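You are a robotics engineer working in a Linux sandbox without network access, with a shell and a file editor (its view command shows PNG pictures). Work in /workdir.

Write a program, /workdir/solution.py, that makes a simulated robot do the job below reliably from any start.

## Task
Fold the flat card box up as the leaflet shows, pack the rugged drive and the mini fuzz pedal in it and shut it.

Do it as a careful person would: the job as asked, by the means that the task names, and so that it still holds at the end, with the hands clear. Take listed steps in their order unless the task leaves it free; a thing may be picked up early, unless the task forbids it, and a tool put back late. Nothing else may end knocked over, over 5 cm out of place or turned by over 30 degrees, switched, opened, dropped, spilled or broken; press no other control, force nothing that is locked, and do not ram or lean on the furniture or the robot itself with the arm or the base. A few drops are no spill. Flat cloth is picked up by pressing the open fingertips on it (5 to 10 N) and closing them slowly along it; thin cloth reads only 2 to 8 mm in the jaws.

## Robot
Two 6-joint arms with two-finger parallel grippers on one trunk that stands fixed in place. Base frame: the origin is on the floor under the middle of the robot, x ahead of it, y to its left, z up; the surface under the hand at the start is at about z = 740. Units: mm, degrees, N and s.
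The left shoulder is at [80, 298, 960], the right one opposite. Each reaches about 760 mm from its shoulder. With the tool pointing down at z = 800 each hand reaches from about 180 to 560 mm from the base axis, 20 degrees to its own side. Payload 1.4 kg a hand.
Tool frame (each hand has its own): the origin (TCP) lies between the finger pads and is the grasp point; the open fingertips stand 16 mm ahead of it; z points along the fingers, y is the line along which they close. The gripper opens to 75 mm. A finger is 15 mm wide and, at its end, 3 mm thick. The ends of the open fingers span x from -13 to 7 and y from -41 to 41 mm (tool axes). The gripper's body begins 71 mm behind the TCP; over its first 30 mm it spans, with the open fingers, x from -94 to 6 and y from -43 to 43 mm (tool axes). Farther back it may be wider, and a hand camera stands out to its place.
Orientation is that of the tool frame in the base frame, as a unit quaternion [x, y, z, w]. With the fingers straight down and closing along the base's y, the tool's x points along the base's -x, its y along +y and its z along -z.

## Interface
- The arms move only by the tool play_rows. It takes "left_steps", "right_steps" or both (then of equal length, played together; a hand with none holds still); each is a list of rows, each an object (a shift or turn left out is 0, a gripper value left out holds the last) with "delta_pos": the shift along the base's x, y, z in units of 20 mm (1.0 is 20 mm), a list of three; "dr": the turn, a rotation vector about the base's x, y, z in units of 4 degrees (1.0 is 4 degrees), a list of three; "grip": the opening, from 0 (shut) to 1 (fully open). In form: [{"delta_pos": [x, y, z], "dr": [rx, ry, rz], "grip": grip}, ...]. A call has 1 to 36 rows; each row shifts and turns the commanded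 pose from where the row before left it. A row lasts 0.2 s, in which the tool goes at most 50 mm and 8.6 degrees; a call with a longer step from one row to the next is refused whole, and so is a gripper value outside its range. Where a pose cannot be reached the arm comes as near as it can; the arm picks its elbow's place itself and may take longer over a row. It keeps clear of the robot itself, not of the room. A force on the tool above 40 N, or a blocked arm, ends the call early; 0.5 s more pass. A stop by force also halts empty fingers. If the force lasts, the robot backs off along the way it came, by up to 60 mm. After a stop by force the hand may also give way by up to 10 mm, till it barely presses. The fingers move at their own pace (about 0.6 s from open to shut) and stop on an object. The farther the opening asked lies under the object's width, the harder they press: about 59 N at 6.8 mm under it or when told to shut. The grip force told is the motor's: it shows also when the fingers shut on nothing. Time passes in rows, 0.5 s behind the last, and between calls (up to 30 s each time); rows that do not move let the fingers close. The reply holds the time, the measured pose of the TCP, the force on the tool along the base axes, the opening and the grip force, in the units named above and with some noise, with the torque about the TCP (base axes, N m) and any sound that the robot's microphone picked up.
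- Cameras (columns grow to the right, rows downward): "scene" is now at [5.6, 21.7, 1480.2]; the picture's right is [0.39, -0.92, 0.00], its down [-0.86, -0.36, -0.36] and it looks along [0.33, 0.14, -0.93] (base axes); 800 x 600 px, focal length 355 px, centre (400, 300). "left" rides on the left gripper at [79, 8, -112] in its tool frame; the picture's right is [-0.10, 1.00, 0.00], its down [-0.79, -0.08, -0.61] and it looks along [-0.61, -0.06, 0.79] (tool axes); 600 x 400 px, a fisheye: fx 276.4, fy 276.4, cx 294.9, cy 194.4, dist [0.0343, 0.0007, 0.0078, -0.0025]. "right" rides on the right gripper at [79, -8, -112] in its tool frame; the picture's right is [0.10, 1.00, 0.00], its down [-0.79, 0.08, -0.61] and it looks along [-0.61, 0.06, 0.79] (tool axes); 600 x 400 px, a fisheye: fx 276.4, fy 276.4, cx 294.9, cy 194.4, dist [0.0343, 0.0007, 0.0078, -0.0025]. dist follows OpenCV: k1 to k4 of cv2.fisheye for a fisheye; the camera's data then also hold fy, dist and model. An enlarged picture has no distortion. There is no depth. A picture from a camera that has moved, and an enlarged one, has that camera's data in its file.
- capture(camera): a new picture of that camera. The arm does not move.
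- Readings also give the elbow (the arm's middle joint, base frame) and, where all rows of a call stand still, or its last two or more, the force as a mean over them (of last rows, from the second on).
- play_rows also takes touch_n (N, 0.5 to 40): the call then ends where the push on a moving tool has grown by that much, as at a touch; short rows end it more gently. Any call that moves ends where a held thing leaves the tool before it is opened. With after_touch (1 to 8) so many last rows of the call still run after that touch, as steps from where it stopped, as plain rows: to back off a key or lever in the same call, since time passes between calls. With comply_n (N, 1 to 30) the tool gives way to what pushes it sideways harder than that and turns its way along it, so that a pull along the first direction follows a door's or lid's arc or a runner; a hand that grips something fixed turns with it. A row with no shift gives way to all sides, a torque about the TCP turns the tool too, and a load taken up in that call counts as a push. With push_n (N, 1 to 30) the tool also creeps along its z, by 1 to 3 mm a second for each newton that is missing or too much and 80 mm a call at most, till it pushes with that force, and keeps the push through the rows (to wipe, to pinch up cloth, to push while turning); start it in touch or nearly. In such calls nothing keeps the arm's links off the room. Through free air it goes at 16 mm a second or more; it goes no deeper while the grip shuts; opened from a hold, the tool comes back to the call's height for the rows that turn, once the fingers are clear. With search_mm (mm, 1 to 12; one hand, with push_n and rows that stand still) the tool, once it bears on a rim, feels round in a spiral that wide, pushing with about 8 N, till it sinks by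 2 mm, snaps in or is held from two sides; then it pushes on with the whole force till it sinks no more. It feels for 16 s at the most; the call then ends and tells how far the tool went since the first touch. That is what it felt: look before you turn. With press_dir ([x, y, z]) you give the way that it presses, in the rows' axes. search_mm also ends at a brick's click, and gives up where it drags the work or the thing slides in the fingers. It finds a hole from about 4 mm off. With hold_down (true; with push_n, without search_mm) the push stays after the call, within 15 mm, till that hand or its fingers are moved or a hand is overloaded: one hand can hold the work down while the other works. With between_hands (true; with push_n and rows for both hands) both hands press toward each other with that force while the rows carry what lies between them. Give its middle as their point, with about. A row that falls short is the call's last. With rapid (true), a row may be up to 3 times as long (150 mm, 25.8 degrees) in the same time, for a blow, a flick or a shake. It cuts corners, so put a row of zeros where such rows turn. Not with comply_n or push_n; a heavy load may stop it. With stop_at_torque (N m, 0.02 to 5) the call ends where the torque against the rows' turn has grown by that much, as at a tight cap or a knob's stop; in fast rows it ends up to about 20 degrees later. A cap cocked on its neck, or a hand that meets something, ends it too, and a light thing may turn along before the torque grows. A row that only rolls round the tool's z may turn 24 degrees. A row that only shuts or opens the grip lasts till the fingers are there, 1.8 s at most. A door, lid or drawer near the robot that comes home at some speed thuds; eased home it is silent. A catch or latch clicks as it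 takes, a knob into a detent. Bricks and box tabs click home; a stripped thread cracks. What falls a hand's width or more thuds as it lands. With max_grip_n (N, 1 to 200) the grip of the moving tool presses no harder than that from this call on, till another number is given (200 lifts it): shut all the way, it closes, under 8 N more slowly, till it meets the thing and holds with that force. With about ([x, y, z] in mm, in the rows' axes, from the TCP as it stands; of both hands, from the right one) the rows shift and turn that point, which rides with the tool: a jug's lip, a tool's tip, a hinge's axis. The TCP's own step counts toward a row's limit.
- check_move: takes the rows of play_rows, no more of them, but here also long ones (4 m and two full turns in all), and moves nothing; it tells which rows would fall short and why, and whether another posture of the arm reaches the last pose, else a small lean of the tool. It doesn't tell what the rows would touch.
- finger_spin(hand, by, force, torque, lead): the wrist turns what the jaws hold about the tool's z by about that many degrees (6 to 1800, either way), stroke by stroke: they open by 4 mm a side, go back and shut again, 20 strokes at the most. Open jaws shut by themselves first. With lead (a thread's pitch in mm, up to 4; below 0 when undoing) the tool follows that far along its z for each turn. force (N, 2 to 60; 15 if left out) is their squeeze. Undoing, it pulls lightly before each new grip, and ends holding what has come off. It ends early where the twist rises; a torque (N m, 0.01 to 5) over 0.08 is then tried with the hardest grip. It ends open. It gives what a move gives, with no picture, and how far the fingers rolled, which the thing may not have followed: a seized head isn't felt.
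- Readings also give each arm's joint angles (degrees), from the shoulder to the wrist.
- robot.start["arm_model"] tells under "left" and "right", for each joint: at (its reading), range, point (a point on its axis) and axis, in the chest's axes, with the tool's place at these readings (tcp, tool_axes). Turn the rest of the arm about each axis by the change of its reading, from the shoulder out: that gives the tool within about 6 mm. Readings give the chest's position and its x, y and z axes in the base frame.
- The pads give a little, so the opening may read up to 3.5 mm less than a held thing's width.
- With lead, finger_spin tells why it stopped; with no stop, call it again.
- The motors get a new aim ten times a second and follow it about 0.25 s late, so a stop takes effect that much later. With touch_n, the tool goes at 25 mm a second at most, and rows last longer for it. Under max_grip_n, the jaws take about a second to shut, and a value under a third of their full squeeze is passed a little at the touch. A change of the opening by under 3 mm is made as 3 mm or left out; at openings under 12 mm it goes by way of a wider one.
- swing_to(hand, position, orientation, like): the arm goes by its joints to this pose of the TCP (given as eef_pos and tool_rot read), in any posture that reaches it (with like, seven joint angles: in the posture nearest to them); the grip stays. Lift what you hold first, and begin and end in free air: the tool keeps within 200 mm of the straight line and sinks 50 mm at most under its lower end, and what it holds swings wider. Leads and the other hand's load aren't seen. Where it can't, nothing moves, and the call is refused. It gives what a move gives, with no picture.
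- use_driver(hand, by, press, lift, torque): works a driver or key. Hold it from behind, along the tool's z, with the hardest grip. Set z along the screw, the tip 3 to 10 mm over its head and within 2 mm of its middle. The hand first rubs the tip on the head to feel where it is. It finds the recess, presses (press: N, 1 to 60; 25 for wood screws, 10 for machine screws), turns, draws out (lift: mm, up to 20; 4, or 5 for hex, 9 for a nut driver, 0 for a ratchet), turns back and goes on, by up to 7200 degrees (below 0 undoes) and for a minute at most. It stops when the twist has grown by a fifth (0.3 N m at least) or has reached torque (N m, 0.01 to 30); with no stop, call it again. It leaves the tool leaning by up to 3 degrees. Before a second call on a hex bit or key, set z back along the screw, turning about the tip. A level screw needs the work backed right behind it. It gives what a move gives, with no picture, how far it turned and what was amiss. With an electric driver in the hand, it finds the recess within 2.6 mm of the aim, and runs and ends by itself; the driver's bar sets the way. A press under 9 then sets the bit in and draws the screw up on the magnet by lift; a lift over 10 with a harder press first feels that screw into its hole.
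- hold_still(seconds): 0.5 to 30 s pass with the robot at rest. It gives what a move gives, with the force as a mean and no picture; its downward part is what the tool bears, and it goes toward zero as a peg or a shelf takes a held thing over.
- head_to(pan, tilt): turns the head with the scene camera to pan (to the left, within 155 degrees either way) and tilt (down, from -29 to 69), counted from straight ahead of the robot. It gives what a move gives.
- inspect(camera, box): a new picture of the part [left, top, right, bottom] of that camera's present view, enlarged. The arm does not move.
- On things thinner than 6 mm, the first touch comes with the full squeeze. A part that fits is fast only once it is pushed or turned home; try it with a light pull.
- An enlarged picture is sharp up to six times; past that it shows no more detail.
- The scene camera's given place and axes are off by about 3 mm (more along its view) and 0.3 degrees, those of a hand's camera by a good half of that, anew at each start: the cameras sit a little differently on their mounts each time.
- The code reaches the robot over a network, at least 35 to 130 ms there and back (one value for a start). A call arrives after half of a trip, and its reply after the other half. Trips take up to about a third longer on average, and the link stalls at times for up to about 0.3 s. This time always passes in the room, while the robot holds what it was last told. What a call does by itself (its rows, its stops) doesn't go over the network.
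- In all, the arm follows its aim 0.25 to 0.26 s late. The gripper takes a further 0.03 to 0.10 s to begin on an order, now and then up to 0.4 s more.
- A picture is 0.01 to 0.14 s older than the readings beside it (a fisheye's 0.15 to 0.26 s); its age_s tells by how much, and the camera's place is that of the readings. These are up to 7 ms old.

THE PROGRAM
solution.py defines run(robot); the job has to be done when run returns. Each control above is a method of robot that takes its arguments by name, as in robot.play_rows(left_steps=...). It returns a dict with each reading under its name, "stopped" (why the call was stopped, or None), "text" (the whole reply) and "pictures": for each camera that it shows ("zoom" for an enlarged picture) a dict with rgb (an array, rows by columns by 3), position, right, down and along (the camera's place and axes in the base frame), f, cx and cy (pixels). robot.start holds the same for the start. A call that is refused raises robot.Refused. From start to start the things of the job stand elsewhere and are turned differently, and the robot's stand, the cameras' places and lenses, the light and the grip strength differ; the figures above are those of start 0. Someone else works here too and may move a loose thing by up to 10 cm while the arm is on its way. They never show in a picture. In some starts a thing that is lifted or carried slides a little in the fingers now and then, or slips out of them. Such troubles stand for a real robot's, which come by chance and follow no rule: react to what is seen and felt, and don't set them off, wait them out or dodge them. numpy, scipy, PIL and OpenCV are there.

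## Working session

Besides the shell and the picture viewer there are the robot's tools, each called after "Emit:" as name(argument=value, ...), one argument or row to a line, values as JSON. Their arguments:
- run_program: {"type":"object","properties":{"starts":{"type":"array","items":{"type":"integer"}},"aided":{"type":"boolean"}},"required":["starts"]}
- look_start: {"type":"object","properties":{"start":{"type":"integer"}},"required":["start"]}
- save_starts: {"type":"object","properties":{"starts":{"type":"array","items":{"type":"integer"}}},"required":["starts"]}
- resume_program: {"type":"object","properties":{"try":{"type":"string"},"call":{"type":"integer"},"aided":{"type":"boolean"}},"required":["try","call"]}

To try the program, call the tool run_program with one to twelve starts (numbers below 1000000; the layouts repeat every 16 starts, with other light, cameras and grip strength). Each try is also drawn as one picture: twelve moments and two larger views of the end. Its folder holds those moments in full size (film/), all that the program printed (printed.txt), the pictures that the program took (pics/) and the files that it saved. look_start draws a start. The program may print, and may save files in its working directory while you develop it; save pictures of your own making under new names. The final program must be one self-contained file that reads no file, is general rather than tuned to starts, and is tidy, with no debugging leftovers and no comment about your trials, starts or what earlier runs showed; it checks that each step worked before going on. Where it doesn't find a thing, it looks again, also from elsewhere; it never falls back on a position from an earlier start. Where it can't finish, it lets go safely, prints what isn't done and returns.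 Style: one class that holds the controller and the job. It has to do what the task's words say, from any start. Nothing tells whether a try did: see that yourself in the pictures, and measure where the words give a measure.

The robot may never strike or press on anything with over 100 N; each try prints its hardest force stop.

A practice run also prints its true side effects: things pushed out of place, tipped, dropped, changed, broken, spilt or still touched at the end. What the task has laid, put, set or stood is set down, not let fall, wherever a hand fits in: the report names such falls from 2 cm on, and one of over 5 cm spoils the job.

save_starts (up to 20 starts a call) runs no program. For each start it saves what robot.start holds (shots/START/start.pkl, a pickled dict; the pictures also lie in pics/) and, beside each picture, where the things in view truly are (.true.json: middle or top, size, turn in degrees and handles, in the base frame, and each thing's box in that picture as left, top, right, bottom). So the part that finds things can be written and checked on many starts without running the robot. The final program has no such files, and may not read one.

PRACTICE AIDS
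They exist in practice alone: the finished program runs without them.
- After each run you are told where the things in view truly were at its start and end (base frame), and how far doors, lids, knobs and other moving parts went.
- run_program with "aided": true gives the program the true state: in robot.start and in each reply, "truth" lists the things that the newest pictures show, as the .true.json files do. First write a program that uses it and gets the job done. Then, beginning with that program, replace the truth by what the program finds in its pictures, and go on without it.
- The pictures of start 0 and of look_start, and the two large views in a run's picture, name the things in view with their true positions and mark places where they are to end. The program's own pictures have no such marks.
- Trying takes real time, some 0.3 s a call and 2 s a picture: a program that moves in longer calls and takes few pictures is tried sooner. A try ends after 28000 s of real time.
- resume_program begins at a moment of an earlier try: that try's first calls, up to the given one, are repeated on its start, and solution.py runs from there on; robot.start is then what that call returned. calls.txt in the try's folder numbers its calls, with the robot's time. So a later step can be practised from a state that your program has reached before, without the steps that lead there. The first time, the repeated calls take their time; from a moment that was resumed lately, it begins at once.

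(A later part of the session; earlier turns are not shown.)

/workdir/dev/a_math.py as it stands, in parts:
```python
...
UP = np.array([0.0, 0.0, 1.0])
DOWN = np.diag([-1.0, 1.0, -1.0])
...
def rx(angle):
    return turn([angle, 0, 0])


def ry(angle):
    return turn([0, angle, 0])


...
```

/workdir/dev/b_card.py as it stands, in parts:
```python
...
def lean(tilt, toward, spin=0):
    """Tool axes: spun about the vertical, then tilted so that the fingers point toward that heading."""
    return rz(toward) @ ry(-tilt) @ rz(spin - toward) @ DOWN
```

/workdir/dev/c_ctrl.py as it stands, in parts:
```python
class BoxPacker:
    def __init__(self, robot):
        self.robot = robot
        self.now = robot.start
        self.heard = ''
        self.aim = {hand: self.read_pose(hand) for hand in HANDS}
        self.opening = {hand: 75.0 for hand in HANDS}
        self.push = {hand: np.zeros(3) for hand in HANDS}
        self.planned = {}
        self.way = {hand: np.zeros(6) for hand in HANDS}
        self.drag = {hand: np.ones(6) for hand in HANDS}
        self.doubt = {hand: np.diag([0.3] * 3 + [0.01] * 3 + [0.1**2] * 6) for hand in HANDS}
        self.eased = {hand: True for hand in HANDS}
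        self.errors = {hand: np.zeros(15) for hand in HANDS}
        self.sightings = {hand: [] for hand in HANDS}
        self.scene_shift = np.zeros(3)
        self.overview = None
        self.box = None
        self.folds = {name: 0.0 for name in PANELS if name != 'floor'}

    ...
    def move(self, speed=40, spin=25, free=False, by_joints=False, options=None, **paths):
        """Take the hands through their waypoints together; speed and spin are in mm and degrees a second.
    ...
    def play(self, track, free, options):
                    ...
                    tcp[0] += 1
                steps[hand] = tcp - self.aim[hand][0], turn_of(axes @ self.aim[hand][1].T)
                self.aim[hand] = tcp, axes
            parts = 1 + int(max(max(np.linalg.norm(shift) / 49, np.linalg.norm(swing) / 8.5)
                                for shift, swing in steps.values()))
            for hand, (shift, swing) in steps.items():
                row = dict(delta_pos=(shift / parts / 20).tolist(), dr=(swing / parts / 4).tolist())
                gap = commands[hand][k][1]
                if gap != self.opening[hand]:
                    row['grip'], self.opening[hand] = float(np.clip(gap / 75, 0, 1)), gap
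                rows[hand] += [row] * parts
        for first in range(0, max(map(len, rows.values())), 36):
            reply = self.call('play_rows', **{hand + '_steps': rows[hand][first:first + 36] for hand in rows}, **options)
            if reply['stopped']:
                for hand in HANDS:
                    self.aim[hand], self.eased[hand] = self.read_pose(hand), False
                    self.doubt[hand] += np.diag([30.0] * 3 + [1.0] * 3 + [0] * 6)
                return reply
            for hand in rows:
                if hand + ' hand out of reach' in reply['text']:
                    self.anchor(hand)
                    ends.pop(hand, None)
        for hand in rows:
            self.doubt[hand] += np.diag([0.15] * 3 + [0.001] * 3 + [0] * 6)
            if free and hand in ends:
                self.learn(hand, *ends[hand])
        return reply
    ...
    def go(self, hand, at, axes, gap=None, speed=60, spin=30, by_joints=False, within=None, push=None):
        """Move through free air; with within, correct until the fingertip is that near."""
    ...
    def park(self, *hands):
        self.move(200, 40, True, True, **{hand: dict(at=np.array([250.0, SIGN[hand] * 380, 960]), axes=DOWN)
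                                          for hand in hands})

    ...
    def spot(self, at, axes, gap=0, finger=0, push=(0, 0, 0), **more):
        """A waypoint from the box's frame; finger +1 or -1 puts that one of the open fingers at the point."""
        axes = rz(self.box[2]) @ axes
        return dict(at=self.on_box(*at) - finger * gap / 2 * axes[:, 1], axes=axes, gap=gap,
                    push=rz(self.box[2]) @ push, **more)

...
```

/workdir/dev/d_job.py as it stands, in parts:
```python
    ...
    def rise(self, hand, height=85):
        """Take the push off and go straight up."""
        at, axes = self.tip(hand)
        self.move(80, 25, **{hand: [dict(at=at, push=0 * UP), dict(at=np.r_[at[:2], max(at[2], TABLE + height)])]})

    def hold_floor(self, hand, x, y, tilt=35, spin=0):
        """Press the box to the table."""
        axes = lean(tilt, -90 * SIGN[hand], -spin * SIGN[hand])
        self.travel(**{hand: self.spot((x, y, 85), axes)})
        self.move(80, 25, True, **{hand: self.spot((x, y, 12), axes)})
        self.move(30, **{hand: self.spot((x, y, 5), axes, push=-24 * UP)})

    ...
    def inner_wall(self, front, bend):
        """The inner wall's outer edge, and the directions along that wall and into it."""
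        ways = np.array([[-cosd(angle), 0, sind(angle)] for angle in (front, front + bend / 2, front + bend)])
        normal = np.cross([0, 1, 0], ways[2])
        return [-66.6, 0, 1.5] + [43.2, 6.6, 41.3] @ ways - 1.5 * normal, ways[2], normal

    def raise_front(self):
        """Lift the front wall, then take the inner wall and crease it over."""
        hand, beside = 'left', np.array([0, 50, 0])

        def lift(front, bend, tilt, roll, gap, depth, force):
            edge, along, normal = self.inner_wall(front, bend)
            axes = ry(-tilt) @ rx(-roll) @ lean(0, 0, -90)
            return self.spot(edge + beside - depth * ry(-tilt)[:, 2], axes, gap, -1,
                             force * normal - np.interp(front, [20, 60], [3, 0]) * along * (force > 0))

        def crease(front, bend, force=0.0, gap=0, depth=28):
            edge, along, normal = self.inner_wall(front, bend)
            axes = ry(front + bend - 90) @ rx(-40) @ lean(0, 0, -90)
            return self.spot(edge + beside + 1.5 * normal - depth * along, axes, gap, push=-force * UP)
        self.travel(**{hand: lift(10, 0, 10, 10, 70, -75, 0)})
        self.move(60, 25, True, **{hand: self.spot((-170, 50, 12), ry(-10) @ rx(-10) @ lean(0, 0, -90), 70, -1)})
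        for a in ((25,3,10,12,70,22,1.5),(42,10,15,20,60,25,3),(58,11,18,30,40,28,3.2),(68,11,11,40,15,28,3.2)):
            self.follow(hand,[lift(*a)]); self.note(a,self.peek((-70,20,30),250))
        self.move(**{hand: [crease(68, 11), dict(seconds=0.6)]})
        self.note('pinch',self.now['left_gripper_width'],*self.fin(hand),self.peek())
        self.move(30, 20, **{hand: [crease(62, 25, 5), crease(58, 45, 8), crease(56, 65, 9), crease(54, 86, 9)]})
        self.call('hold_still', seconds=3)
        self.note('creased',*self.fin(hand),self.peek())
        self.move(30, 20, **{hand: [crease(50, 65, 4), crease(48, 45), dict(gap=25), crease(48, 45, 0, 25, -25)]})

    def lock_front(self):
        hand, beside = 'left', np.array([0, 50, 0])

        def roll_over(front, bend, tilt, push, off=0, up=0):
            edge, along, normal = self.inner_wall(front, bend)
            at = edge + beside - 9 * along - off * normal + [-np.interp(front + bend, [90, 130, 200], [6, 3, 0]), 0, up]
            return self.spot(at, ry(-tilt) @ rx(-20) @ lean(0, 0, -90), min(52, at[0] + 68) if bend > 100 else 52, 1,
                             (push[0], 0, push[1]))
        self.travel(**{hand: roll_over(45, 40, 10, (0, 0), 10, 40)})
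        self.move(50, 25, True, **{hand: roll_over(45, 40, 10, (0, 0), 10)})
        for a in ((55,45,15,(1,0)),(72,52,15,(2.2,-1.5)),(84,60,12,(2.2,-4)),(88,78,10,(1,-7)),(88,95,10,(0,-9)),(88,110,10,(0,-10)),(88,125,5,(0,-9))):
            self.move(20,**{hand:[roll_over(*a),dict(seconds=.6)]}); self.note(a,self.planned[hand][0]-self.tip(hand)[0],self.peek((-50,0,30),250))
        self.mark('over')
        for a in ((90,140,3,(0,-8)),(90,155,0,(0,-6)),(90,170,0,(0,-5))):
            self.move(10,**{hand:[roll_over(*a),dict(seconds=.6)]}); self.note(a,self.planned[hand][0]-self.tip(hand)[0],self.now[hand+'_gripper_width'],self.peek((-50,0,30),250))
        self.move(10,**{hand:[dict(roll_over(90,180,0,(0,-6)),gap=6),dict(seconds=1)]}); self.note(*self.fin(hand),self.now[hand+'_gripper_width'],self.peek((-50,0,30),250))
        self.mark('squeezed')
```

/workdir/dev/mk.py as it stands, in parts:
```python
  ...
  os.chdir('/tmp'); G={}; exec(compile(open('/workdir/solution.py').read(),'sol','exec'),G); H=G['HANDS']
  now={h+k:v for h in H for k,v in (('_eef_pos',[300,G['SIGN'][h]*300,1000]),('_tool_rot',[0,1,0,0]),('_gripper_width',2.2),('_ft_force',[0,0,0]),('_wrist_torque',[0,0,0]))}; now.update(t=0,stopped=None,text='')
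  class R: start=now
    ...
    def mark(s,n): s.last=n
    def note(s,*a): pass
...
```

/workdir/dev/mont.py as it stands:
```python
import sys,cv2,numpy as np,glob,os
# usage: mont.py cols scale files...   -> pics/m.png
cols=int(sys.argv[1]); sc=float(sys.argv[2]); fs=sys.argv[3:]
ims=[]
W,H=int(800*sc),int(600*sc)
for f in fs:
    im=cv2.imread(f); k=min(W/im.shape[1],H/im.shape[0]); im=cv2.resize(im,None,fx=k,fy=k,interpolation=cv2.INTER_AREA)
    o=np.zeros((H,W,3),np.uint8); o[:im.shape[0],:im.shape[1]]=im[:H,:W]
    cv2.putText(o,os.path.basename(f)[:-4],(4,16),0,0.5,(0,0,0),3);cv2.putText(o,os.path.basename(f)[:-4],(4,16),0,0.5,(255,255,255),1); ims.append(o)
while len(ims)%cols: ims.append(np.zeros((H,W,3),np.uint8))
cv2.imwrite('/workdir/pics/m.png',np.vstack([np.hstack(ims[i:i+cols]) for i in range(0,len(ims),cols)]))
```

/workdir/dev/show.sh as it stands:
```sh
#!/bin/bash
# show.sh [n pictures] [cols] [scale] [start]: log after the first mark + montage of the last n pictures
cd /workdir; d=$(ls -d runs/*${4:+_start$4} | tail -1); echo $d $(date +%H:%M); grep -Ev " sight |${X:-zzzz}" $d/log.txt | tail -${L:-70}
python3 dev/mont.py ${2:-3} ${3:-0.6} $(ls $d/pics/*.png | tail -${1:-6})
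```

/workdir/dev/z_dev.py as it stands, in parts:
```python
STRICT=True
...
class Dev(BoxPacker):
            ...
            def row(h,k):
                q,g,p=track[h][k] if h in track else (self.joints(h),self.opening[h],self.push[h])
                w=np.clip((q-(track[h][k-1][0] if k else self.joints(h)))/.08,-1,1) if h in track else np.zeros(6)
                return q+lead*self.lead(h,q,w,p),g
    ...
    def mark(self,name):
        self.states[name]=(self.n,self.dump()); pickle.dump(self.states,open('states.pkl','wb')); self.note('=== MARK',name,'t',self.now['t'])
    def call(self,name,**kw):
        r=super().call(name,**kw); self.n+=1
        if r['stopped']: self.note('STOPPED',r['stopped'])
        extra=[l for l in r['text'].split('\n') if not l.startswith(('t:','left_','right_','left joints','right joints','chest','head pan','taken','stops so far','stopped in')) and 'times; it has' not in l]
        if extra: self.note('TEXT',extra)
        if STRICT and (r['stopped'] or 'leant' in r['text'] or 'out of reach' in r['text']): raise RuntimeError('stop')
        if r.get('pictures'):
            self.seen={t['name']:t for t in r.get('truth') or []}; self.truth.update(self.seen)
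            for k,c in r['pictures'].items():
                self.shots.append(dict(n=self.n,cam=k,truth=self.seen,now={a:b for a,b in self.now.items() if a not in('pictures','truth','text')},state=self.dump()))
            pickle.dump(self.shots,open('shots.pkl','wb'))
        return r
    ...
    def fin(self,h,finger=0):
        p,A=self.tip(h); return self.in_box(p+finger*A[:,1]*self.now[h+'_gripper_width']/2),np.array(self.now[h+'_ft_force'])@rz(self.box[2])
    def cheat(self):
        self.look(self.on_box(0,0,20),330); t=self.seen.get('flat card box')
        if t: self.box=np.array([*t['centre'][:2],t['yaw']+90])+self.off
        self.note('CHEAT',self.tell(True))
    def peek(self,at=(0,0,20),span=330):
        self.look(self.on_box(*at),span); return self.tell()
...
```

```bash
cd /workdir && L=70 dev/show.sh 4 4 0.42 | sed 's/left hand out of reach, approached as far as the arm can//'
```

```text
runs/042_start12 05:53
247 CHEAT F=24 lb=97 lf=89 ls=77 rb=95 rf=90 rs=77 box=[392, 68, 741],-1,t0
247 === MARK held t 360.6
250    follow 0 lack 1.3 [ 0.4  0.7 -0.2] push 3.0
251 (25, 3, 10, 12, 70, 22, 1.5) F=25 rb=94
252    follow 0 lack -11.3 [-11.4   4.7  -4.7] push 3.3
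253 (42, 10, 15, 20, 60, 25, 3) F=48 I=5 T=6
254    follow 0 lack -5.2 [-5.8  3.2 -1.9] push 3.2
255 (58, 11, 18, 30, 40, 28, 3.2) F=60
256    follow 0 lack -9.4 [-9.6  1.6 -4.5] push 3.2
257 (68, 11, 11, 40, 15, 28, 3.2) F=75 I=3 T=4
259 pinch 2.1 [-87.1  48.7  62. ] [ 5.4 -1.4 -0.3] F=67 I=5 T=6
262 creased [-88.4  50.3  44. ] [-12.5  -1.8   8. ] F=41 I=82 T=18
264 CHEAT F=37 I=46 lb=97 lf=89 ls=77 rb=94 rf=90 rs=77 T=8 box=[392, 68, 741],-1,t0
264 === MARK raised t 388.5
268 (55, 45, 15, (1, 0)) [-0.8  0.5 -1.2] F=46 I=51
270 (72, 52, 15, (2.2, -1.5)) [-1.7  0.3  0.2] F=63 I=59 T=10
272 (84, 60, 12, (2.2, -4)) [0.4 0.2 2.7] F=74 I=69 T=12
274 (88, 78, 10, (1, -7)) [ 4.5 -0.3  4.6] F=77 I=84 lf=94 T=15
276 (88, 95, 10, (0, -9)) [-2.2 -0.8  4. ] F=91 lf=113 ls=82 rf=109 rs=82
278 (88, 110, 10, (0, -10)) [-2.  -0.5 -2.7] F=92 I=88 lf=114 ls=84 rs=83 T=14
280 (88, 125, 5, (0, -9)) [-4.7 -0.1 -9.8] I=92 lf=113 ls=85 rf=108 rs=84 T=12
280 === MARK over t 406.9
282 (90, 140, 3, (0, -8)) [ -5.3  -0.2 -16. ] 34.1 F=91 I=102 lf=110 ls=87 rf=106 rs=85 T=7
283 STOPPED stopped in row 5 (left hand): the held thing left the tool; the commanded pose is now the measured one
283 EXC [('experiment', 841), ('lock_front', 746), ('move', 802), ('move', 331), ('play', 774), ('play', 375), ('call', 794)] RuntimeError('stop')
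283 === MARK end t 411.3
```

```bash
cd /workdir && python3 - <<'EOF'
p='/workdir/dev/c_ctrl.py'; s=open(p).read()
s=s.replace("""                if gap != self.opening[hand]:
                    row['grip'], self.opening[hand] = float(np.clip(gap / 75, 0, 1)), gap
""","""                if gap != self.sent.get(hand):
                    row['grip'] = float(np.clip(gap / 75, 0, 1))
                    self.opening[hand] = self.sent[hand] = gap
""").replace("        self.planned = {}\n","        self.planned, self.sent = {}, {}\n").replace("""                    self.doubt[hand] += np.diag([30.0] * 3 + [1.0] * 3 + [0] * 6)
""","""                    self.doubt[hand] += np.diag([30.0] * 3 + [1.0] * 3 + [0] * 6)
                self.sent = {}
""")
open(p,'w').write(s)
EOF
cat > dev/e10.py <<'EOF'
def experiment(d):
    global VERBOSE,STRICT
    VERBOSE=STRICT=False
    h='left'
    for g in (20,16,13,10,7,3,0):
        d.move(10,left=[d.spot((-68+max(g,9)/2,50,16),rx(-20)@lean(0,0,-90),g,push=(0,0,-6)),dict(seconds=.6)]); d.note(g,*d.fin(h),d.now['left_gripper_width'],d.now['left_finger_force'],d.peek((-50,0,30),250))
    d.mark('squeezed')
    d.move(30,left=[dict(push=0*UP),dict(gap=40),d.spot((-63,50,80),rx(-20)@lean(0,0,-90),40)]); d.park(h); d.cheat()
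EOF
python3 dev/mk.py dev/e10.py 042 end
```

```text
resume call 283
DRY EXC [('experiment', 843)] KeyError('left_finger_force')
```

Emit:
resume_program(
  try="042_start12",
  call=282,
  aided=true,
)

```text
start 12: the program ran to its end; ended at 430 s after 17 calls; force stops 0; side effects: post box is still touched; picture: runs/043_start12/film.png
truly, at the start (base frame, mm): flat card box middle [441.0, 22.0, 741.0], turned -90.0 degrees; rugged drive middle [571.0, -219.0, 749.0], turned 153.0 degrees; flat card box inside top [443.0, 22.0, 743.0], turned -90.0 degrees; mini fuzz pedal middle [374.0, -228.0, 756.0], turned 29.0 degrees; flat card box inner wall middle [303.0, 22.0, 741.0], turned to -0.0 degrees (shut 90.0, open 0.0); flat card box wall top middle [328.0, 22.0, 741.0], turned to -0.0 degrees (shut 90.0, open 0.0); cleaner bottle cap middle [341.0, -470.0, 748.0], turned 90.0 degrees; flat card box front wall middle [353.0, 22.0, 741.0], turned to -0.0 degrees (shut 90.0, open 0.0); flat card box left front ear middle [350.0, 135.0, 741.0], turned to -0.0 degrees (shut 90.0, open 0.0); flat card box right front ear middle [351.0, -91.0, 741.0], turned to -0.0 degrees (shut 90.0, open 0.0); flat card box left side middle [441.0, 135.0, 741.0], turned to 0.0 degrees (shut 90.0, open 0.0); flat card box right side middle [441.0, -91.0, 741.0], turned to 0.0 degrees (shut 90.0, open 0.0); duster middle [486.0, -394.0, 756.0], its own corners [[472.0, -278.0, 742.0], [413.0, -367.0, 741.0], [402.0, -487.0, 741.0], [553.0, -401.0, 741.0]], 29% lying open; flat card box back wall middle [529.0, 22.0, 741.0], turned to -0.0 degrees (shut 90.0, open 0.0); flat card box left back ear middle [528.0, 135.0, 741.0], turned to 0.0 degrees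 (shut 90.0, open 0.0); flat card box right back ear middle [529.0, -91.0, 741.0], turned to 0.0 degrees (shut 90.0, open 0.0)
truly, at the end (base frame, mm): flat card box middle [386.0, 59.0, 741.0], turned -97.0 degrees; rugged drive middle [571.0, -219.0, 749.0], turned 153.0 degrees; flat card box inside top [388.0, 59.0, 743.0], turned -97.0 degrees; mini fuzz pedal middle [374.0, -228.0, 756.0], turned 29.0 degrees; flat card box right back ear middle [439.0, -20.0, 768.0], turned to 93.9 degrees (shut 90.0, open 0.0); flat card box right side middle [375.0, -36.0, 763.0], turned to 77.2 degrees (shut 90.0, open 0.0); flat card box back wall middle [474.0, 49.0, 742.0], turned to 0.7 degrees (shut 90.0, open 0.0); flat card box right front ear middle [315.0, -3.0, 768.0], turned to 89.3 degrees (shut 90.0, open 0.0); flat card box front wall middle [300.0, 69.0, 750.0], turned to 23.4 degrees (shut 90.0, open 0.0); flat card box left back ear middle [455.0, 130.0, 771.0], turned to 97.1 degrees (shut 90.0, open 0.0); flat card box wall top middle [280.0, 72.0, 762.0], turned to 55.0 degrees (shut 90.0, open 0.0); flat card box left side middle [398.0, 159.0, 761.0], turned to 65.7 degrees (shut 90.0, open 0.0); flat card box inner wall middle [276.0, 72.0, 786.0], turned to 1.8 degrees (shut 90.0, open 0.0); flat card box left front ear middle [322.0, 145.0, 771.0], turned to 68.2 degrees (shut 90.0, open 0.0); flat card box lid middle [556.0, 39.0, 742.0], turned to -0.8 degrees (shut 90.0, open 0.0); flat card box right lid wing middle [547.0, -63.0, 742.0], turned to 0.9 degrees (shut 90.0, open 0.0)
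truly, parts that move: flat card box inner wall turns from 90 (shut) to 0 (open) degrees: -0 at the start, -5.9 to 17.5 on the way, 1.8 at the end; flat card box wall top turns from 90 (shut) to 0 (open) degrees: -0 at the start, -0.1 to 97.6 on the way, 55 at the end; flat card box front wall turns from 90 (shut) to 0 (open) degrees: -0 at the start, -0 to 51.8 on the way, 23.4 at the end; flat card box left front ear turns from 90 (shut) to 0 (open) degrees: -0 at the start, -0 to 105.6 on the way, 68.2 at the end; flat card box right front ear turns from 90 (shut) to 0 (open) degrees: -0 at the start, -0 to 89.3 on the way, 89.3 at the end; flat card box left side turns from 90 (shut) to 0 (open) degrees: 0 at the start, 0 to 78 on the way, 65.7 at the end; flat card box right side turns from 90 (shut) to 0 (open) degrees: 0 at the start, 0 to 77.3 on the way, 77.2 at the end; flat card box back wall turns from 90 (shut) to 0 (open) degrees: -0 at the start, -0 to 0.7 on the way, 0.7 at the end
```

```bash
cd /workdir && L=70 dev/show.sh 2 2 0.7 | sed 's/left hand out of reach, approached as far as the arm can//'
```

```text
runs/043_start12 05:56
285 20 [-89.5  65.6  14.7] [-11.    4.5  15.2] 26.6 50.3 B=1 F=25 I=-5 lf=47 ls=66 L=-1 rf=89 rw=1 rs=77 T=73 box=[386, 59, 741],-7,t0
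287 16 [-90.4  66.8  14.5] [ 1.   3.5 10.4] 26.2 48.8 I=-6
289 13 [-90.6  66.5  14.5] [1.2 3.1 9.8] 25.9 47.3 lf=46
291 10 [-90.9  66.4  14.4] [ 1.7  2.3 10.5] 25.8 46.5 T=72
293 7 [-90.9  66.3  14.4] [ 1.8  2.4 10.5] 25.8 45.6 
295 3 [-90.9  66.3  14.5] [ 1.4  2.4 10.8] 25.6 45.8 
297 0 [-90.9  66.1  14.5] [ 0.5  2.8 10.6] 25.6 45.0 
297 === MARK squeezed t 422.5
300 CHEAT B=1 F=23 I=2 lb=97 lf=68 ls=66 L=-1 rb=94 rf=89 rw=1 rs=77 T=55 box=[386, 59, 741],-7,t0
300 === MARK end t 429.8
```

View /workdir/pics/m.png

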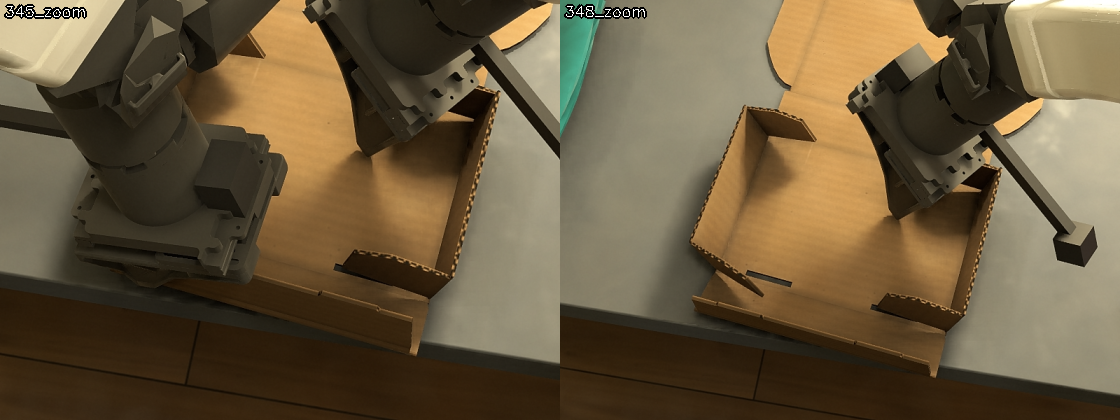

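```bash
cd /workdir; python3 - <<'EOF'
p='/workdir/dev/d_job.py'; s=open(p).read()
s=s.replace("front + bend / 2, front + bend)","front + min(bend, 90), front + bend)")
s=s.replace("(42,10,15,20,60,25,3),(58,11,18,30,40,28,3.2),(68,11,11,40,15,28,3.2)","(42,10,15,20,60,28,2.8),(58,11,18,30,40,34,3)")
s=s.replace("gap=0, depth=28","gap=0, depth=41").replace("[crease(68, 11), dict(seconds=0.6)]","[crease(50, 3, 0, 25), crease(50, 3), dict(seconds=0.6)]")
s=s.replace("[crease(62, 25, 5), crease(58, 45, 8), crease(56, 65, 9), crease(54, 86, 9)]","[crease(65, 8), crease(80, 12), crease(86, 35, 1), crease(76, 60, 4), crease(55, 87, 7)]")
s=s.replace("(88,110,10,(0,-10)),(88,125,5,(0,-9)))","(88,110,10,(0,-12)),(88,125,5,(0,-12)))").replace("((90,140,3,(0,-8)),(90,155,0,(0,-6))","((90,140,3,(0,-10)),(90,155,0,(0,-7))")
open(p,'w').write(s)
p='/workdir/dev/mk.py'; s=open(p).read()
s=s.replace("('_gripper_width',2.2),","('_gripper_width',2.2),('_finger_force',0),")
open(p,'w').write(s)
p='/workdir/dev/z_dev.py'; s=open(p).read()
s=s.replace("if STRICT and (r['stopped'] or","if STRICT and (r['stopped'] and 'left the tool' not in r['stopped'] or")
open(p,'w').write(s)
EOF
cat > dev/e10.py <<'EOF'
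def experiment(d):
    global VERBOSE
    VERBOSE=False; d.n-=1
    d.rise('right'); d.hold_floor('right',15,-30,30,55); d.cheat(); d.mark('held')
    d.raise_front(); d.cheat(); d.mark('raised')
    d.lock_front()
    d.move(30,left=[dict(push=0*UP),dict(gap=40),d.spot((-63,50,80),rx(-20)@lean(0,0,-90),40)]); d.park('left'); d.cheat()
EOF
python3 dev/mk.py dev/e10.py 036 held
```

```text
resume call 242
DRY reach left ('raise_front', 727) [ 34.  17. 175. -63.  72. -61.] [292. 123. 780.]
```

Emit:
resume_program(
  try="036_start12",
  call=241,
  aided=true,
)

```text
start 12: the program ran to its end; ended at 424 s after 46 calls; force stops 1, the hardest at 40 N; side effects: post box is still touched; picture: runs/044_start12/film.png
truly, at the start (base frame, mm): flat card box middle [441.0, 22.0, 741.0], turned -90.0 degrees; rugged drive middle [571.0, -219.0, 749.0], turned 153.0 degrees; flat card box inside top [443.0, 22.0, 743.0], turned -90.0 degrees; mini fuzz pedal middle [374.0, -228.0, 756.0], turned 29.0 degrees; flat card box inner wall middle [303.0, 22.0, 741.0], turned to -0.0 degrees (shut 90.0, open 0.0); flat card box wall top middle [328.0, 22.0, 741.0], turned to -0.0 degrees (shut 90.0, open 0.0); cleaner bottle cap middle [341.0, -470.0, 748.0], turned 90.0 degrees; flat card box front wall middle [353.0, 22.0, 741.0], turned to -0.0 degrees (shut 90.0, open 0.0); flat card box left front ear middle [350.0, 135.0, 741.0], turned to -0.0 degrees (shut 90.0, open 0.0); flat card box right front ear middle [351.0, -91.0, 741.0], turned to -0.0 degrees (shut 90.0, open 0.0); flat card box left side middle [441.0, 135.0, 741.0], turned to 0.0 degrees (shut 90.0, open 0.0); flat card box right side middle [441.0, -91.0, 741.0], turned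 to 0.0 degrees (shut 90.0, open 0.0); duster middle [486.0, -394.0, 756.0], its own corners [[472.0, -278.0, 742.0], [413.0, -367.0, 741.0], [402.0, -487.0, 741.0], [553.0, -401.0, 741.0]], 29% lying open; flat card box back wall middle [529.0, 22.0, 741.0], turned to -0.0 degrees (shut 90.0, open 0.0); flat card box left back ear middle [528.0, 135.0, 741.0], turned to 0.0 degrees (shut 90.0, open 0.0); flat card box right back ear middle [529.0, -91.0, 741.0], turned to 0.0 degrees (shut 90.0, open 0.0)
truly, at the end (base frame, mm): flat card box middle [395.0, 68.0, 741.0], turned -95.0 degrees; rugged drive middle [571.0, -219.0, 749.0], turned 153.0 degrees; flat card box inside top [396.0, 68.0, 743.0], turned -95.0 degrees; mini fuzz pedal middle [374.0, -228.0, 756.0], turned 29.0 degrees; flat card box right side middle [387.0, -27.0, 763.0], turned to 78.9 degrees (shut 90.0, open 0.0); flat card box right back ear middle [450.0, -9.0, 767.0], turned to 94.4 degrees (shut 90.0, open 0.0); flat card box left front ear middle [336.0, 143.0, 769.0], turned to 88.0 degrees (shut 90.0, open 0.0); flat card box right front ear middle [325.0, 4.0, 768.0], turned to 88.0 degrees (shut 90.0, open 0.0); flat card box inner wall middle [319.0, 74.0, 794.0], turned to 66.4 degrees (shut 90.0, open 0.0); flat card box left side middle [403.0, 164.0, 763.0], turned to 76.7 degrees (shut 90.0, open 0.0); flat card box wall top middle [302.0, 76.0, 779.0], turned to 26.4 degrees (shut 90.0, open 0.0); flat card box back wall middle [483.0, 61.0, 742.0], turned to 0.9 degrees (shut 90.0, open 0.0); flat card box front wall middle [315.0, 75.0, 759.0], turned to 52.8 degrees (shut 90.0, open 0.0); flat card box left back ear middle [461.0, 136.0, 768.0], turned to 97.0 degrees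 (shut 90.0, open 0.0); flat card box lid middle [565.0, 54.0, 742.0], turned to -1.1 degrees (shut 90.0, open 0.0); flat card box right lid wing middle [560.0, -49.0, 742.0], turned to 1.4 degrees (shut 90.0, open 0.0)
truly, parts that move: flat card box inner wall turns from 90 (shut) to 0 (open) degrees: -0 at the start, -0 to 118.5 on the way, 66.4 at the end; flat card box wall top turns from 90 (shut) to 0 (open) degrees: -0 at the start, -0 to 61 on the way, 26.4 at the end; flat card box front wall turns from 90 (shut) to 0 (open) degrees: -0 at the start, -0 to 93.4 on the way, 52.8 at the end; flat card box left front ear turns from 90 (shut) to 0 (open) degrees: -0 at the start, -0 to 106.1 on the way, 88 at the end; flat card box right front ear turns from 90 (shut) to 0 (open) degrees: -0 at the start, -0 to 104.8 on the way, 88 at the end; flat card box left side turns from 90 (shut) to 0 (open) degrees: 0 at the start, 0 to 87.7 on the way, 76.7 at the end; flat card box right side turns from 90 (shut) to 0 (open) degrees: 0 at the start, 0 to 87.7 on the way, 78.9 at the end; flat card box back wall turns from 90 (shut) to 0 (open) degrees: -0 at the start, -0 to 3.8 on the way, 0.9 at the end
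EXC
```

```bash
cd /workdir && L=70 dev/show.sh 2 2 0.7 | sed 's/left hand out of reach, approached as far as the arm can//'
```

```text
runs/044_start12 05:58
246 CHEAT F=24 lb=97 lf=89 ls=77 rb=95 rf=90 rs=77 box=[392, 68, 741],-1,t0
246 === MARK held t 360.5
249    follow 0 lack 1.1 [ 0.2  1.  -0.5] push 3.0
250 (25, 3, 10, 12, 70, 22, 1.5) F=25 rb=94
251    follow 0 lack -8.5 [-8.6  5.1 -4.6] push 3.1
252 (42, 10, 15, 20, 60, 28, 2.8) F=46 I=5 T=6
253    follow 0 lack -4.3 [-4.2  3.5 -3.5] push 3.0
254 (58, 11, 18, 30, 40, 34, 3) F=60
256 pinch 2.2 [-98.   49.3  37.4] [2.5 0.2 2.9] F=48 I=2 T=3
259 creased [-60.1  49.3  48.4] [-1.4 -0.  17.5] F=93 I=8 lf=106 ls=78 rf=104 T=33
261 CHEAT F=49 I=1 lb=97 lf=85 ls=77 rb=94 rf=91 rs=77 T=30 box=[392, 68, 741],-1,t0
261 === MARK raised t 391.6
265 (55, 45, 15, (1, 0)) [-2.3  0.8 -1.4] F=61
267 (72, 52, 15, (2.2, -1.5)) [-2.   1.  -0.8] F=80 I=2 lf=87 ls=76 T=35
269 (84, 60, 12, (2.2, -4)) [-1.9  0.5 -0.1] F=92 I=6 lf=100 ls=78 rf=100 rs=78 T=41
271 (88, 78, 10, (1, -7)) [3.1 0.1 0.2] I=45 lf=99 ls=79 rf=99 rs=79 T=35
273 (88, 95, 10, (0, -9)) [ 6.5 -0.9 -3.3] I=58 lf=98 ls=80 rf=98 rs=80 T=36
275 (88, 110, 10, (0, -12)) [ 4.2 -3.2  9.3] F=87 I=80 lf=89 ls=85 rf=89 rs=85 T=53
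277 (88, 125, 5, (0, -12)) [ 2.1 -5.4 10.6] F=88 I=88 T=54
277 === MARK over t 410.3
279 (90, 140, 3, (0, -10)) [ 1.3 -5.6  7.7] 29.1 I=95 ls=86 rs=86 T=56
281 (90, 155, 0, (0, -7)) [ 0.6 -4.9  5.4] 24.2 F=90 I=102 lf=90 ls=87 rf=90 rs=87 T=58
283 (90, 170, 0, (0, -5)) [ 0.5 -5.   5.9] 13.8 I=112 ls=88 rs=88 T=61
285 [-63.   55.    6.9] [ 9.7 -1.3 -0.4] 8.6 I=118
285 === MARK squeezed t 418.8
287 STOPPED stopped in row 4 (right hand): the force on the tool passed its limit at 40 N (the readings are from after the stop); the commanded pose is now the measured one
287 EXC [('experiment', 844), ('park', 429), ('move', 804), ('move', 331), ('play', 776), ('play', 376), ('call', 796)] RuntimeError('stop')
287 === MARK end t 424.2
```

```bash
cd /workdir && python3 - <<'EOF'
p='/workdir/dev/d_job.py'; s=open(p).read()
s=s.replace("(58,11,18,30,40,34,3)","(58,11,18,20,40,34,3),(70,11,10,20,20,41,3)").replace("ry(front + bend - 90) @ rx(-40)","ry(front + bend - 90) @ rx(-np.interp(front + bend, [80, 115], [20, 35]))")
s=s.replace("[crease(50, 3, 0, 25), crease(50, 3), dict(seconds=0.6)]","[crease(70, 11), dict(seconds=0.6)]")
s=s.replace("[crease(65, 8), crease(80, 12), crease(86, 35, 1), crease(76, 60, 4), crease(55, 87, 7)]","[crease(70, 25, 3), crease(55, 45, 6), crease(38, 67, 9), crease(20, 92, 12), crease(5, 113, 15)]")
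s=s.replace("[crease(50, 65, 4), crease(48, 45), dict(gap=25), crease(48, 45, 0, 25, -25)]","[crease(22, 85, 4), crease(45, 65, -3), crease(68, 52, -3), dict(seconds=2), crease(42, 62), dict(gap=25), crease(42, 62, 0, 25, -25)]")
s=s.replace("roll_over(45, 40, 10","roll_over(38, 60, 10").replace("((55,45,15,(1,0)),(72,52,15,(2.2,-1.5)),(84,60,12,(2.2,-4)),(88,78,10,(1,-7))","((48,66,15,(1,0)),(65,72,15,(2.5,-2)),(80,78,12,(2.5,-4.5)),(88,85,10,(1.5,-7))")
open(p,'w').write(s)
p='/workdir/dev/z_dev.py'; s=open(p).read()
s=s.replace("'t',self.now['t'])","'t',self.now['t'],'F',self.now['left_ft_force'],self.now['right_ft_force'])")
open(p,'w').write(s)
EOF
python3 dev/mk.py dev/e10.py 036 held
```

```text
resume call 242
```

Emit:
resume_program(
  try="036_start12",
  call=241,
  aided=true,
)

```text
start 12: the program ran to its end; ended at 425 s after 49 calls; force stops 0; side effects: post box is still touched; picture: runs/045_start12/film.png
truly, at the start (base frame, mm): flat card box middle [441.0, 22.0, 741.0], turned -90.0 degrees; rugged drive middle [571.0, -219.0, 749.0], turned 153.0 degrees; flat card box inside top [443.0, 22.0, 743.0], turned -90.0 degrees; mini fuzz pedal middle [374.0, -228.0, 756.0], turned 29.0 degrees; flat card box inner wall middle [303.0, 22.0, 741.0], turned to -0.0 degrees (shut 90.0, open 0.0); flat card box wall top middle [328.0, 22.0, 741.0], turned to -0.0 degrees (shut 90.0, open 0.0); cleaner bottle cap middle [341.0, -470.0, 748.0], turned 90.0 degrees; flat card box front wall middle [353.0, 22.0, 741.0], turned to -0.0 degrees (shut 90.0, open 0.0); flat card box left front ear middle [350.0, 135.0, 741.0], turned to -0.0 degrees (shut 90.0, open 0.0); flat card box right front ear middle [351.0, -91.0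, 741.0], turned to -0.0 degrees (shut 90.0, open 0.0); flat card box left side middle [441.0, 135.0, 741.0], turned to 0.0 degrees (shut 90.0, open 0.0); flat card box right side middle [441.0, -91.0, 741.0], turned to 0.0 degrees (shut 90.0, open 0.0); duster middle [486.0, -394.0, 756.0], its own corners [[472.0, -278.0, 742.0], [413.0, -367.0, 741.0], [402.0, -487.0, 741.0], [553.0, -401.0, 741.0]], 29% lying open; flat card box back wall middle [529.0, 22.0, 741.0], turned to -0.0 degrees (shut 90.0, open 0.0); flat card box left back ear middle [528.0, 135.0, 741.0], turned to 0.0 degrees (shut 90.0, open 0.0); flat card box right back ear middle [529.0, -91.0, 741.0], turned to 0.0 degrees (shut 90.0, open 0.0)
truly, at the end (base frame, mm): flat card box middle [392.0, 68.0, 741.0], turned -91.0 degrees; rugged drive middle [571.0, -219.0, 749.0], turned 153.0 degrees; flat card box inside top [394.0, 68.0, 743.0], turned -91.0 degrees; mini fuzz pedal middle [374.0, -228.0, 756.0], turned 29.0 degrees; flat card box right side middle [390.0, -28.0, 763.0], turned to 77.2 degrees (shut 90.0, open 0.0); flat card box right back ear middle [452.0, -6.0, 768.0], turned to 94.5 degrees (shut 90.0, open 0.0); flat card box right front ear middle [328.0, 0.0, 768.0], turned to 90.0 degrees (shut 90.0, open 0.0); flat card box back wall middle [481.0, 66.0, 741.0], turned to 0.1 degrees (shut 90.0, open 0.0); flat card box front wall middle [306.0, 70.0, 750.0], turned to 23.7 degrees (shut 90.0, open 0.0); flat card box wall top middle [284.0, 71.0, 761.0], turned to 11.6 degrees (shut 90.0, open 0.0); flat card box inner wall middle [281.0, 71.0, 784.0], turned to 55.4 degrees (shut 90.0, open 0.0); flat card box left back ear middle [455.0, 145.0, 771.0], turned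 to 97.1 degrees (shut 90.0, open 0.0); flat card box left side middle [395.0, 168.0, 761.0], turned to 66.0 degrees (shut 90.0, open 0.0); flat card box left front ear middle [320.0, 148.0, 771.0], turned to 65.5 degrees (shut 90.0, open 0.0); flat card box lid middle [564.0, 64.0, 742.0], turned to -0.1 degrees (shut 90.0, open 0.0); flat card box right lid wing middle [564.0, -39.0, 742.0], turned to 0.0 degrees (shut 90.0, open 0.0)
truly, parts that move: flat card box inner wall turns from 90 (shut) to 0 (open) degrees: -0 at the start, -0 to 98.6 on the way, 55.4 at the end; flat card box wall top turns from 90 (shut) to 0 (open) degrees: -0 at the start, -0 to 26.2 on the way, 11.6 at the end; flat card box front wall turns from 90 (shut) to 0 (open) degrees: -0 at the start, -0.2 to 84.1 on the way, 23.7 at the end; flat card box left front ear turns from 90 (shut) to 0 (open) degrees: -0 at the start, -0 to 90.2 on the way, 65.5 at the end; flat card box right front ear turns from 90 (shut) to 0 (open) degrees: -0 at the start, -0 to 90.1 on the way, 90 at the end; flat card box left side turns from 90 (shut) to 0 (open) degrees: 0 at the start, 0 to 76.7 on the way, 66 at the end; flat card box right side turns from 90 (shut) to 0 (open) degrees: 0 at the start, 0 to 77.3 on the way, 77.2 at the end; flat card box back wall turns from 90 (shut) to 0 (open) degrees: -0 at the start, -0 to 0.2 on the way, 0.1 at the end
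```

```bash
cd /workdir && L=70 X=follow dev/show.sh 2 2 0.7 | sed 's/left hand out of reach, approached as far as the arm can//'
```

```text
runs/045_start12 06:01
246 CHEAT F=24 lb=97 lf=89 ls=77 rb=95 rf=90 rs=77 box=[392, 68, 741],-1,t0
246 === MARK held t 360.7 F [-0.1, 1.0, 0.0] [-3.0, -2.5, 27.1]
250 (25, 3, 10, 12, 70, 22, 1.5) F=25 rb=94
252 (42, 10, 15, 20, 60, 28, 2.8) F=47 I=5 lf=90 ls=76 T=6
254 (58, 11, 18, 20, 40, 34, 3) F=59
256 (70, 11, 10, 20, 20, 41, 3) F=83 I=2 T=3
258 pinch 2.1 [-81.   45.   53.5] [ 4.5 -4.4  0.5] F=71 I=4 T=4
261 creased [-110.2   45.2    6.8] [-7.6 -7.6 13.6] F=0 I=99 T=19
263 CHEAT F=24 I=55 lb=97 lf=90 ls=76 rb=94 rf=90 rs=77 T=10 box=[392, 68, 741],-1,t0
263 === MARK raised t 390.3 F [-0.8, -1.7, -5.9] [-1.1, 0.1, 23.8]
267 (48, 66, 15, (1, 0)) [-7.4  3.9 -3.6] 
269 (65, 72, 15, (2.5, -2)) [-4.7  2.7 -2.2] I=64 T=11
271 (80, 78, 12, (2.5, -4.5)) [ 7.4 -3.2  5.2] F=28 I=77 T=14
273 (88, 85, 10, (1.5, -7)) [25.5 -5.5 12. ] F=12 I=78
275 (88, 95, 10, (0, -9)) [ 33.9 -12.1  18.4] F=15 I=58 lf=76 T=10
277 (88, 110, 10, (0, -12)) [ 45.7 -16.1  23.9] F=14 I=61 lf=47 ls=75 T=11
279 (88, 125, 5, (0, -12)) [ 44.4 -16.1  17.6] F=17 I=63 lf=41 ls=73 T=13
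279 === MARK over t 408.6 F [-10.1, 0.1, 7.6] [-1.1, 0.2, 23.4]
280 STOPPED stopped in row 6 (left hand): the held thing left the tool; the commanded pose is now the measured one
281 (90, 140, 3, (0, -10)) [ 44.2 -15.2   8. ] 27.4 F=19 I=55 lf=39 ls=68 T=25
283 (90, 155, 0, (0, -7)) [ 39.7 -15.4   3.4] 27.2 F=21 I=54 lf=40 ls=66 T=23
285 (90, 170, 0, (0, -5)) [ 36.4 -16.7   0.9] 26.2 F=20 I=52 lf=39 T=26
287 [-97.7  65.9  11.9] [ 1.1  0.8 11.5] 25.8 F=19 I=51 lf=38
287 === MARK squeezed t 417.1 F [1.1, 0.8, 11.5] [-2.2, -2.3, 25.3]
290 CHEAT F=24 I=55 lb=97 lf=66 ls=66 rb=94 rf=90 rs=77 T=12 box=[392, 68, 741],-1,t0
290 === MARK end t 424.5 F [0.6, -0.4, -5.8] [-2.0, -0.8, 24.8]
```

```bash
cd /workdir && python3 - <<'EOF'
p='/workdir/dev/d_job.py'; s=open(p).read()
s=s.replace("(58,11,18,20,40,34,3),(70,11,10,20,20,41,3)","(60,11,18,20,40,28,3),(80,11,15,20,30,28,3)").replace("gap=0, depth=41","gap=0, depth=47")
s=s.replace("        self.move(**{hand: [crease(70, 11), dict(seconds=0.6)]})","""        self.move(30, **{hand: [dict(seconds=2), crease(50, 2, 0, 25, 28)]})
        self.go(hand, **{**crease(50, 2, 0, 25), 'speed': 25, 'within': 2})
        self.move(**{hand: [dict(gap=0), dict(seconds=0.6)]})""")
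s=s.replace("[crease(70, 25, 3), crease(55, 45, 6), crease(38, 67, 9), crease(20, 92, 12), crease(5, 113, 15)]","[crease(48, 20, 10), crease(45, 45, 12), crease(35, 70, 12), crease(20, 92, 13), crease(5, 113, 15)]")
s=s.replace("[crease(22, 85, 4), crease(45, 65, -3), crease(68, 52, -3), dict(seconds=2), crease(42, 62), dict(gap=25), crease(42, 62, 0, 25, -25)]})","""[crease(22, 85, 4), crease(45, 65, -6), dict(crease(70, 52), push=self.spot((0,0,0),DOWN,push=(5,0,4))['push']), dict(seconds=2)]})
        self.note('up',*self.fin(hand),self.peek())
        self.move(30, 20, **{hand: [crease(42, 62), dict(gap=25), crease(42, 62, 0, 25, -25)]})""")
open(p,'w').write(s)
EOF
python3 dev/mk.py dev/e10.py 036 held
```

```text
resume call 242
```

Emit:
resume_program(
  try="036_start12",
  call=241,
  aided=true,
)

```text
start 12: the program ran to its end; ended at 439 s after 53 calls; force stops 0; side effects: post box is still touched; picture: runs/046_start12/film.png
truly, at the start (base frame, mm): flat card box middle [441.0, 22.0, 741.0], turned -90.0 degrees; rugged drive middle [571.0, -219.0, 749.0], turned 153.0 degrees; flat card box inside top [443.0, 22.0, 743.0], turned -90.0 degrees; mini fuzz pedal middle [374.0, -228.0, 756.0], turned 29.0 degrees; flat card box inner wall middle [303.0, 22.0, 741.0], turned to -0.0 degrees (shut 90.0, open 0.0); flat card box wall top middle [328.0, 22.0, 741.0], turned to -0.0 degrees (shut 90.0, open 0.0); cleaner bottle cap middle [341.0, -470.0, 748.0], turned 90.0 degrees; flat card box front wall middle [353.0, 22.0, 741.0], turned to -0.0 degrees (shut 90.0, open 0.0); flat card box left front ear middle [350.0, 135.0, 741.0], turned to -0.0 degrees (shut 90.0, open 0.0); flat card box right front ear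 middle [351.0, -91.0, 741.0], turned to -0.0 degrees (shut 90.0, open 0.0); flat card box left side middle [441.0, 135.0, 741.0], turned to 0.0 degrees (shut 90.0, open 0.0); flat card box right side middle [441.0, -91.0, 741.0], turned to 0.0 degrees (shut 90.0, open 0.0); duster middle [486.0, -394.0, 756.0], its own corners [[472.0, -278.0, 742.0], [413.0, -367.0, 741.0], [402.0, -487.0, 741.0], [553.0, -401.0, 741.0]], 29% lying open; flat card box back wall middle [529.0, 22.0, 741.0], turned to -0.0 degrees (shut 90.0, open 0.0); flat card box left back ear middle [528.0, 135.0, 741.0], turned to 0.0 degrees (shut 90.0, open 0.0); flat card box right back ear middle [529.0, -91.0, 741.0], turned to 0.0 degrees (shut 90.0, open 0.0)
truly, at the end (base frame, mm): flat card box middle [393.0, 68.0, 741.0], turned -91.0 degrees; rugged drive middle [571.0, -219.0, 749.0], turned 153.0 degrees; flat card box inside top [394.0, 68.0, 743.0], turned -91.0 degrees; mini fuzz pedal middle [374.0, -228.0, 756.0], turned 29.0 degrees; flat card box right side middle [390.0, -28.0, 763.0], turned to 78.8 degrees (shut 90.0, open 0.0); flat card box right back ear middle [452.0, -5.0, 767.0], turned to 94.5 degrees (shut 90.0, open 0.0); flat card box right front ear middle [325.0, 0.0, 768.0], turned to 84.5 degrees (shut 90.0, open 0.0); flat card box back wall middle [481.0, 66.0, 742.0], turned to 0.3 degrees (shut 90.0, open 0.0); flat card box front wall middle [313.0, 69.0, 759.0], turned to 52.6 degrees (shut 90.0, open 0.0); flat card box inner wall middle [316.0, 69.0, 794.0], turned to 65.7 degrees (shut 90.0, open 0.0); flat card box wall top middle [299.0, 70.0, 779.0], turned to 27.7 degrees (shut 90.0, open 0.0); flat card box left back ear middle [454.0,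 139.0, 768.0], turned to 97.1 degrees (shut 90.0, open 0.0); flat card box left front ear middle [328.0, 139.0, 769.0], turned to 83.9 degrees (shut 90.0, open 0.0); flat card box left side middle [395.0, 164.0, 763.0], turned to 76.7 degrees (shut 90.0, open 0.0); flat card box lid middle [564.0, 64.0, 742.0], turned to -0.1 degrees (shut 90.0, open 0.0); flat card box right lid wing middle [564.0, -39.0, 742.0], turned to 0.0 degrees (shut 90.0, open 0.0)
truly, parts that move: flat card box inner wall turns from 90 (shut) to 0 (open) degrees: -0 at the start, -0.2 to 119.1 on the way, 65.7 at the end; flat card box wall top turns from 90 (shut) to 0 (open) degrees: -0 at the start, -5.3 to 106 on the way, 27.7 at the end; flat card box front wall turns from 90 (shut) to 0 (open) degrees: -0 at the start, -0 to 91.7 on the way, 52.6 at the end; flat card box left front ear turns from 90 (shut) to 0 (open) degrees: -0 at the start, -0 to 127.4 on the way, 83.9 at the end; flat card box right front ear turns from 90 (shut) to 0 (open) degrees: -0 at the start, -0 to 124.4 on the way, 84.5 at the end; flat card box left side turns from 90 (shut) to 0 (open) degrees: 0 at the start, 0 to 92.4 on the way, 76.7 at the end; flat card box right side turns from 90 (shut) to 0 (open) degrees: 0 at the start, 0 to 92.2 on the way, 78.8 at the end; flat card box back wall turns from 90 (shut) to 0 (open) degrees: -0 at the start, -0 to 0.3 on the way, 0.3 at the end
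```

```bash
cd /workdir && L=70 X=follow dev/show.sh 2 2 0.7 | sed 's/left hand out of reach, approached as far as the arm can//'
```

```text
runs/046_start12 06:03
246 CHEAT F=24 lb=97 lf=89 ls=77 rb=95 rf=90 rs=77 box=[392, 68, 741],-1,t0
246 === MARK held t 360.6 F [-0.1, 1.0, 0.0] [-3.0, -2.1, 26.7]
250 (25, 3, 10, 12, 70, 22, 1.5) F=25 rb=94
252 (42, 10, 15, 20, 60, 28, 2.8) F=47 I=5 lf=90 T=6
254 (60, 11, 18, 20, 40, 28, 3) F=61 I=4
256 (80, 11, 15, 20, 30, 28, 3) F=88 T=5
260 pinch 2.2 [-94.   49.   35.8] [-1.  -0.7  1.7] F=50 I=0 ls=76 T=1
263 creased [-105.3   51.1    4.6] [-7.  -3.6 19.4] F=0 I=10 lf=99 T=106
265 up [-76.9  48.8  46.7] [-12.   -2.3   1.9] F=68 I=0 lf=90 T=53
267 CHEAT F=27 I=1 lb=97 lf=90 ls=76 rb=94 rf=90 rs=77 T=60 box=[392, 68, 741],-1,t0
267 === MARK raised t 400.8 F [-1.2, -1.9, -4.6] [-1.4, -0.6, 22.3]
271 (48, 66, 15, (1, 0)) [-1.4  0.4 -1.4] F=40 I=2 T=72
273 (65, 72, 15, (2.5, -2)) [-2.5 -0.1 -0.4] F=57 I=3 T=80
275 (80, 78, 12, (2.5, -4.5)) [-1.7 -0.2  0.6] F=72 I=4 lf=102 ls=77 rf=100 rs=78 T=85
277 (88, 85, 10, (1.5, -7)) [-4.9 -0.3  1.1] F=86 lf=123 ls=84 rf=121 rs=84
279 (88, 95, 10, (0, -9)) [-3.7 -1.4  1.5] F=88 I=6 lf=127 ls=91 rf=124 rs=90 T=89
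281 (88, 110, 10, (0, -12)) [ 0.6 -1.6 -4.3] F=84 I=10 lf=125 ls=92 rf=122 rs=92 T=91
283 (88, 125, 5, (0, -12)) [-1.4 -2.2 -8.5] F=85 I=15 lf=124 T=87
283 === MARK over t 418.9 F [-15.0, 0.1, 21.8] [-0.2, 0.7, 23.5]
285 (90, 140, 3, (0, -10)) [ -4.   -2.1 -14.6] 41.0 F=86 I=28 T=76
287 (90, 155, 0, (0, -7)) [ -7.5  -1.3 -19.2] 31.7 F=92 I=97 lf=119 rf=115 rs=91 T=15
289 (90, 170, 0, (0, -5)) [ -9.7  -1.1 -23.9] 28.6 I=116 lf=115 rf=111 T=-2
291 [-51.6  50.9  36.9] [ 0.6  2.6 24.2] 27.5 I=119 lf=114 rf=110 T=-5
291 === MARK squeezed t 426.9 F [0.6, 2.6, 24.2] [-0.7, 0.9, 23.3]
294 CHEAT F=53 I=66 lb=97 lf=84 ls=77 rb=94 rf=84 rs=79 T=28 box=[393, 68, 741],-1,t0
294 === MARK end t 439.2 F [0.7, -0.8, -5.1] [-0.6, -0.3, 22.7]
```

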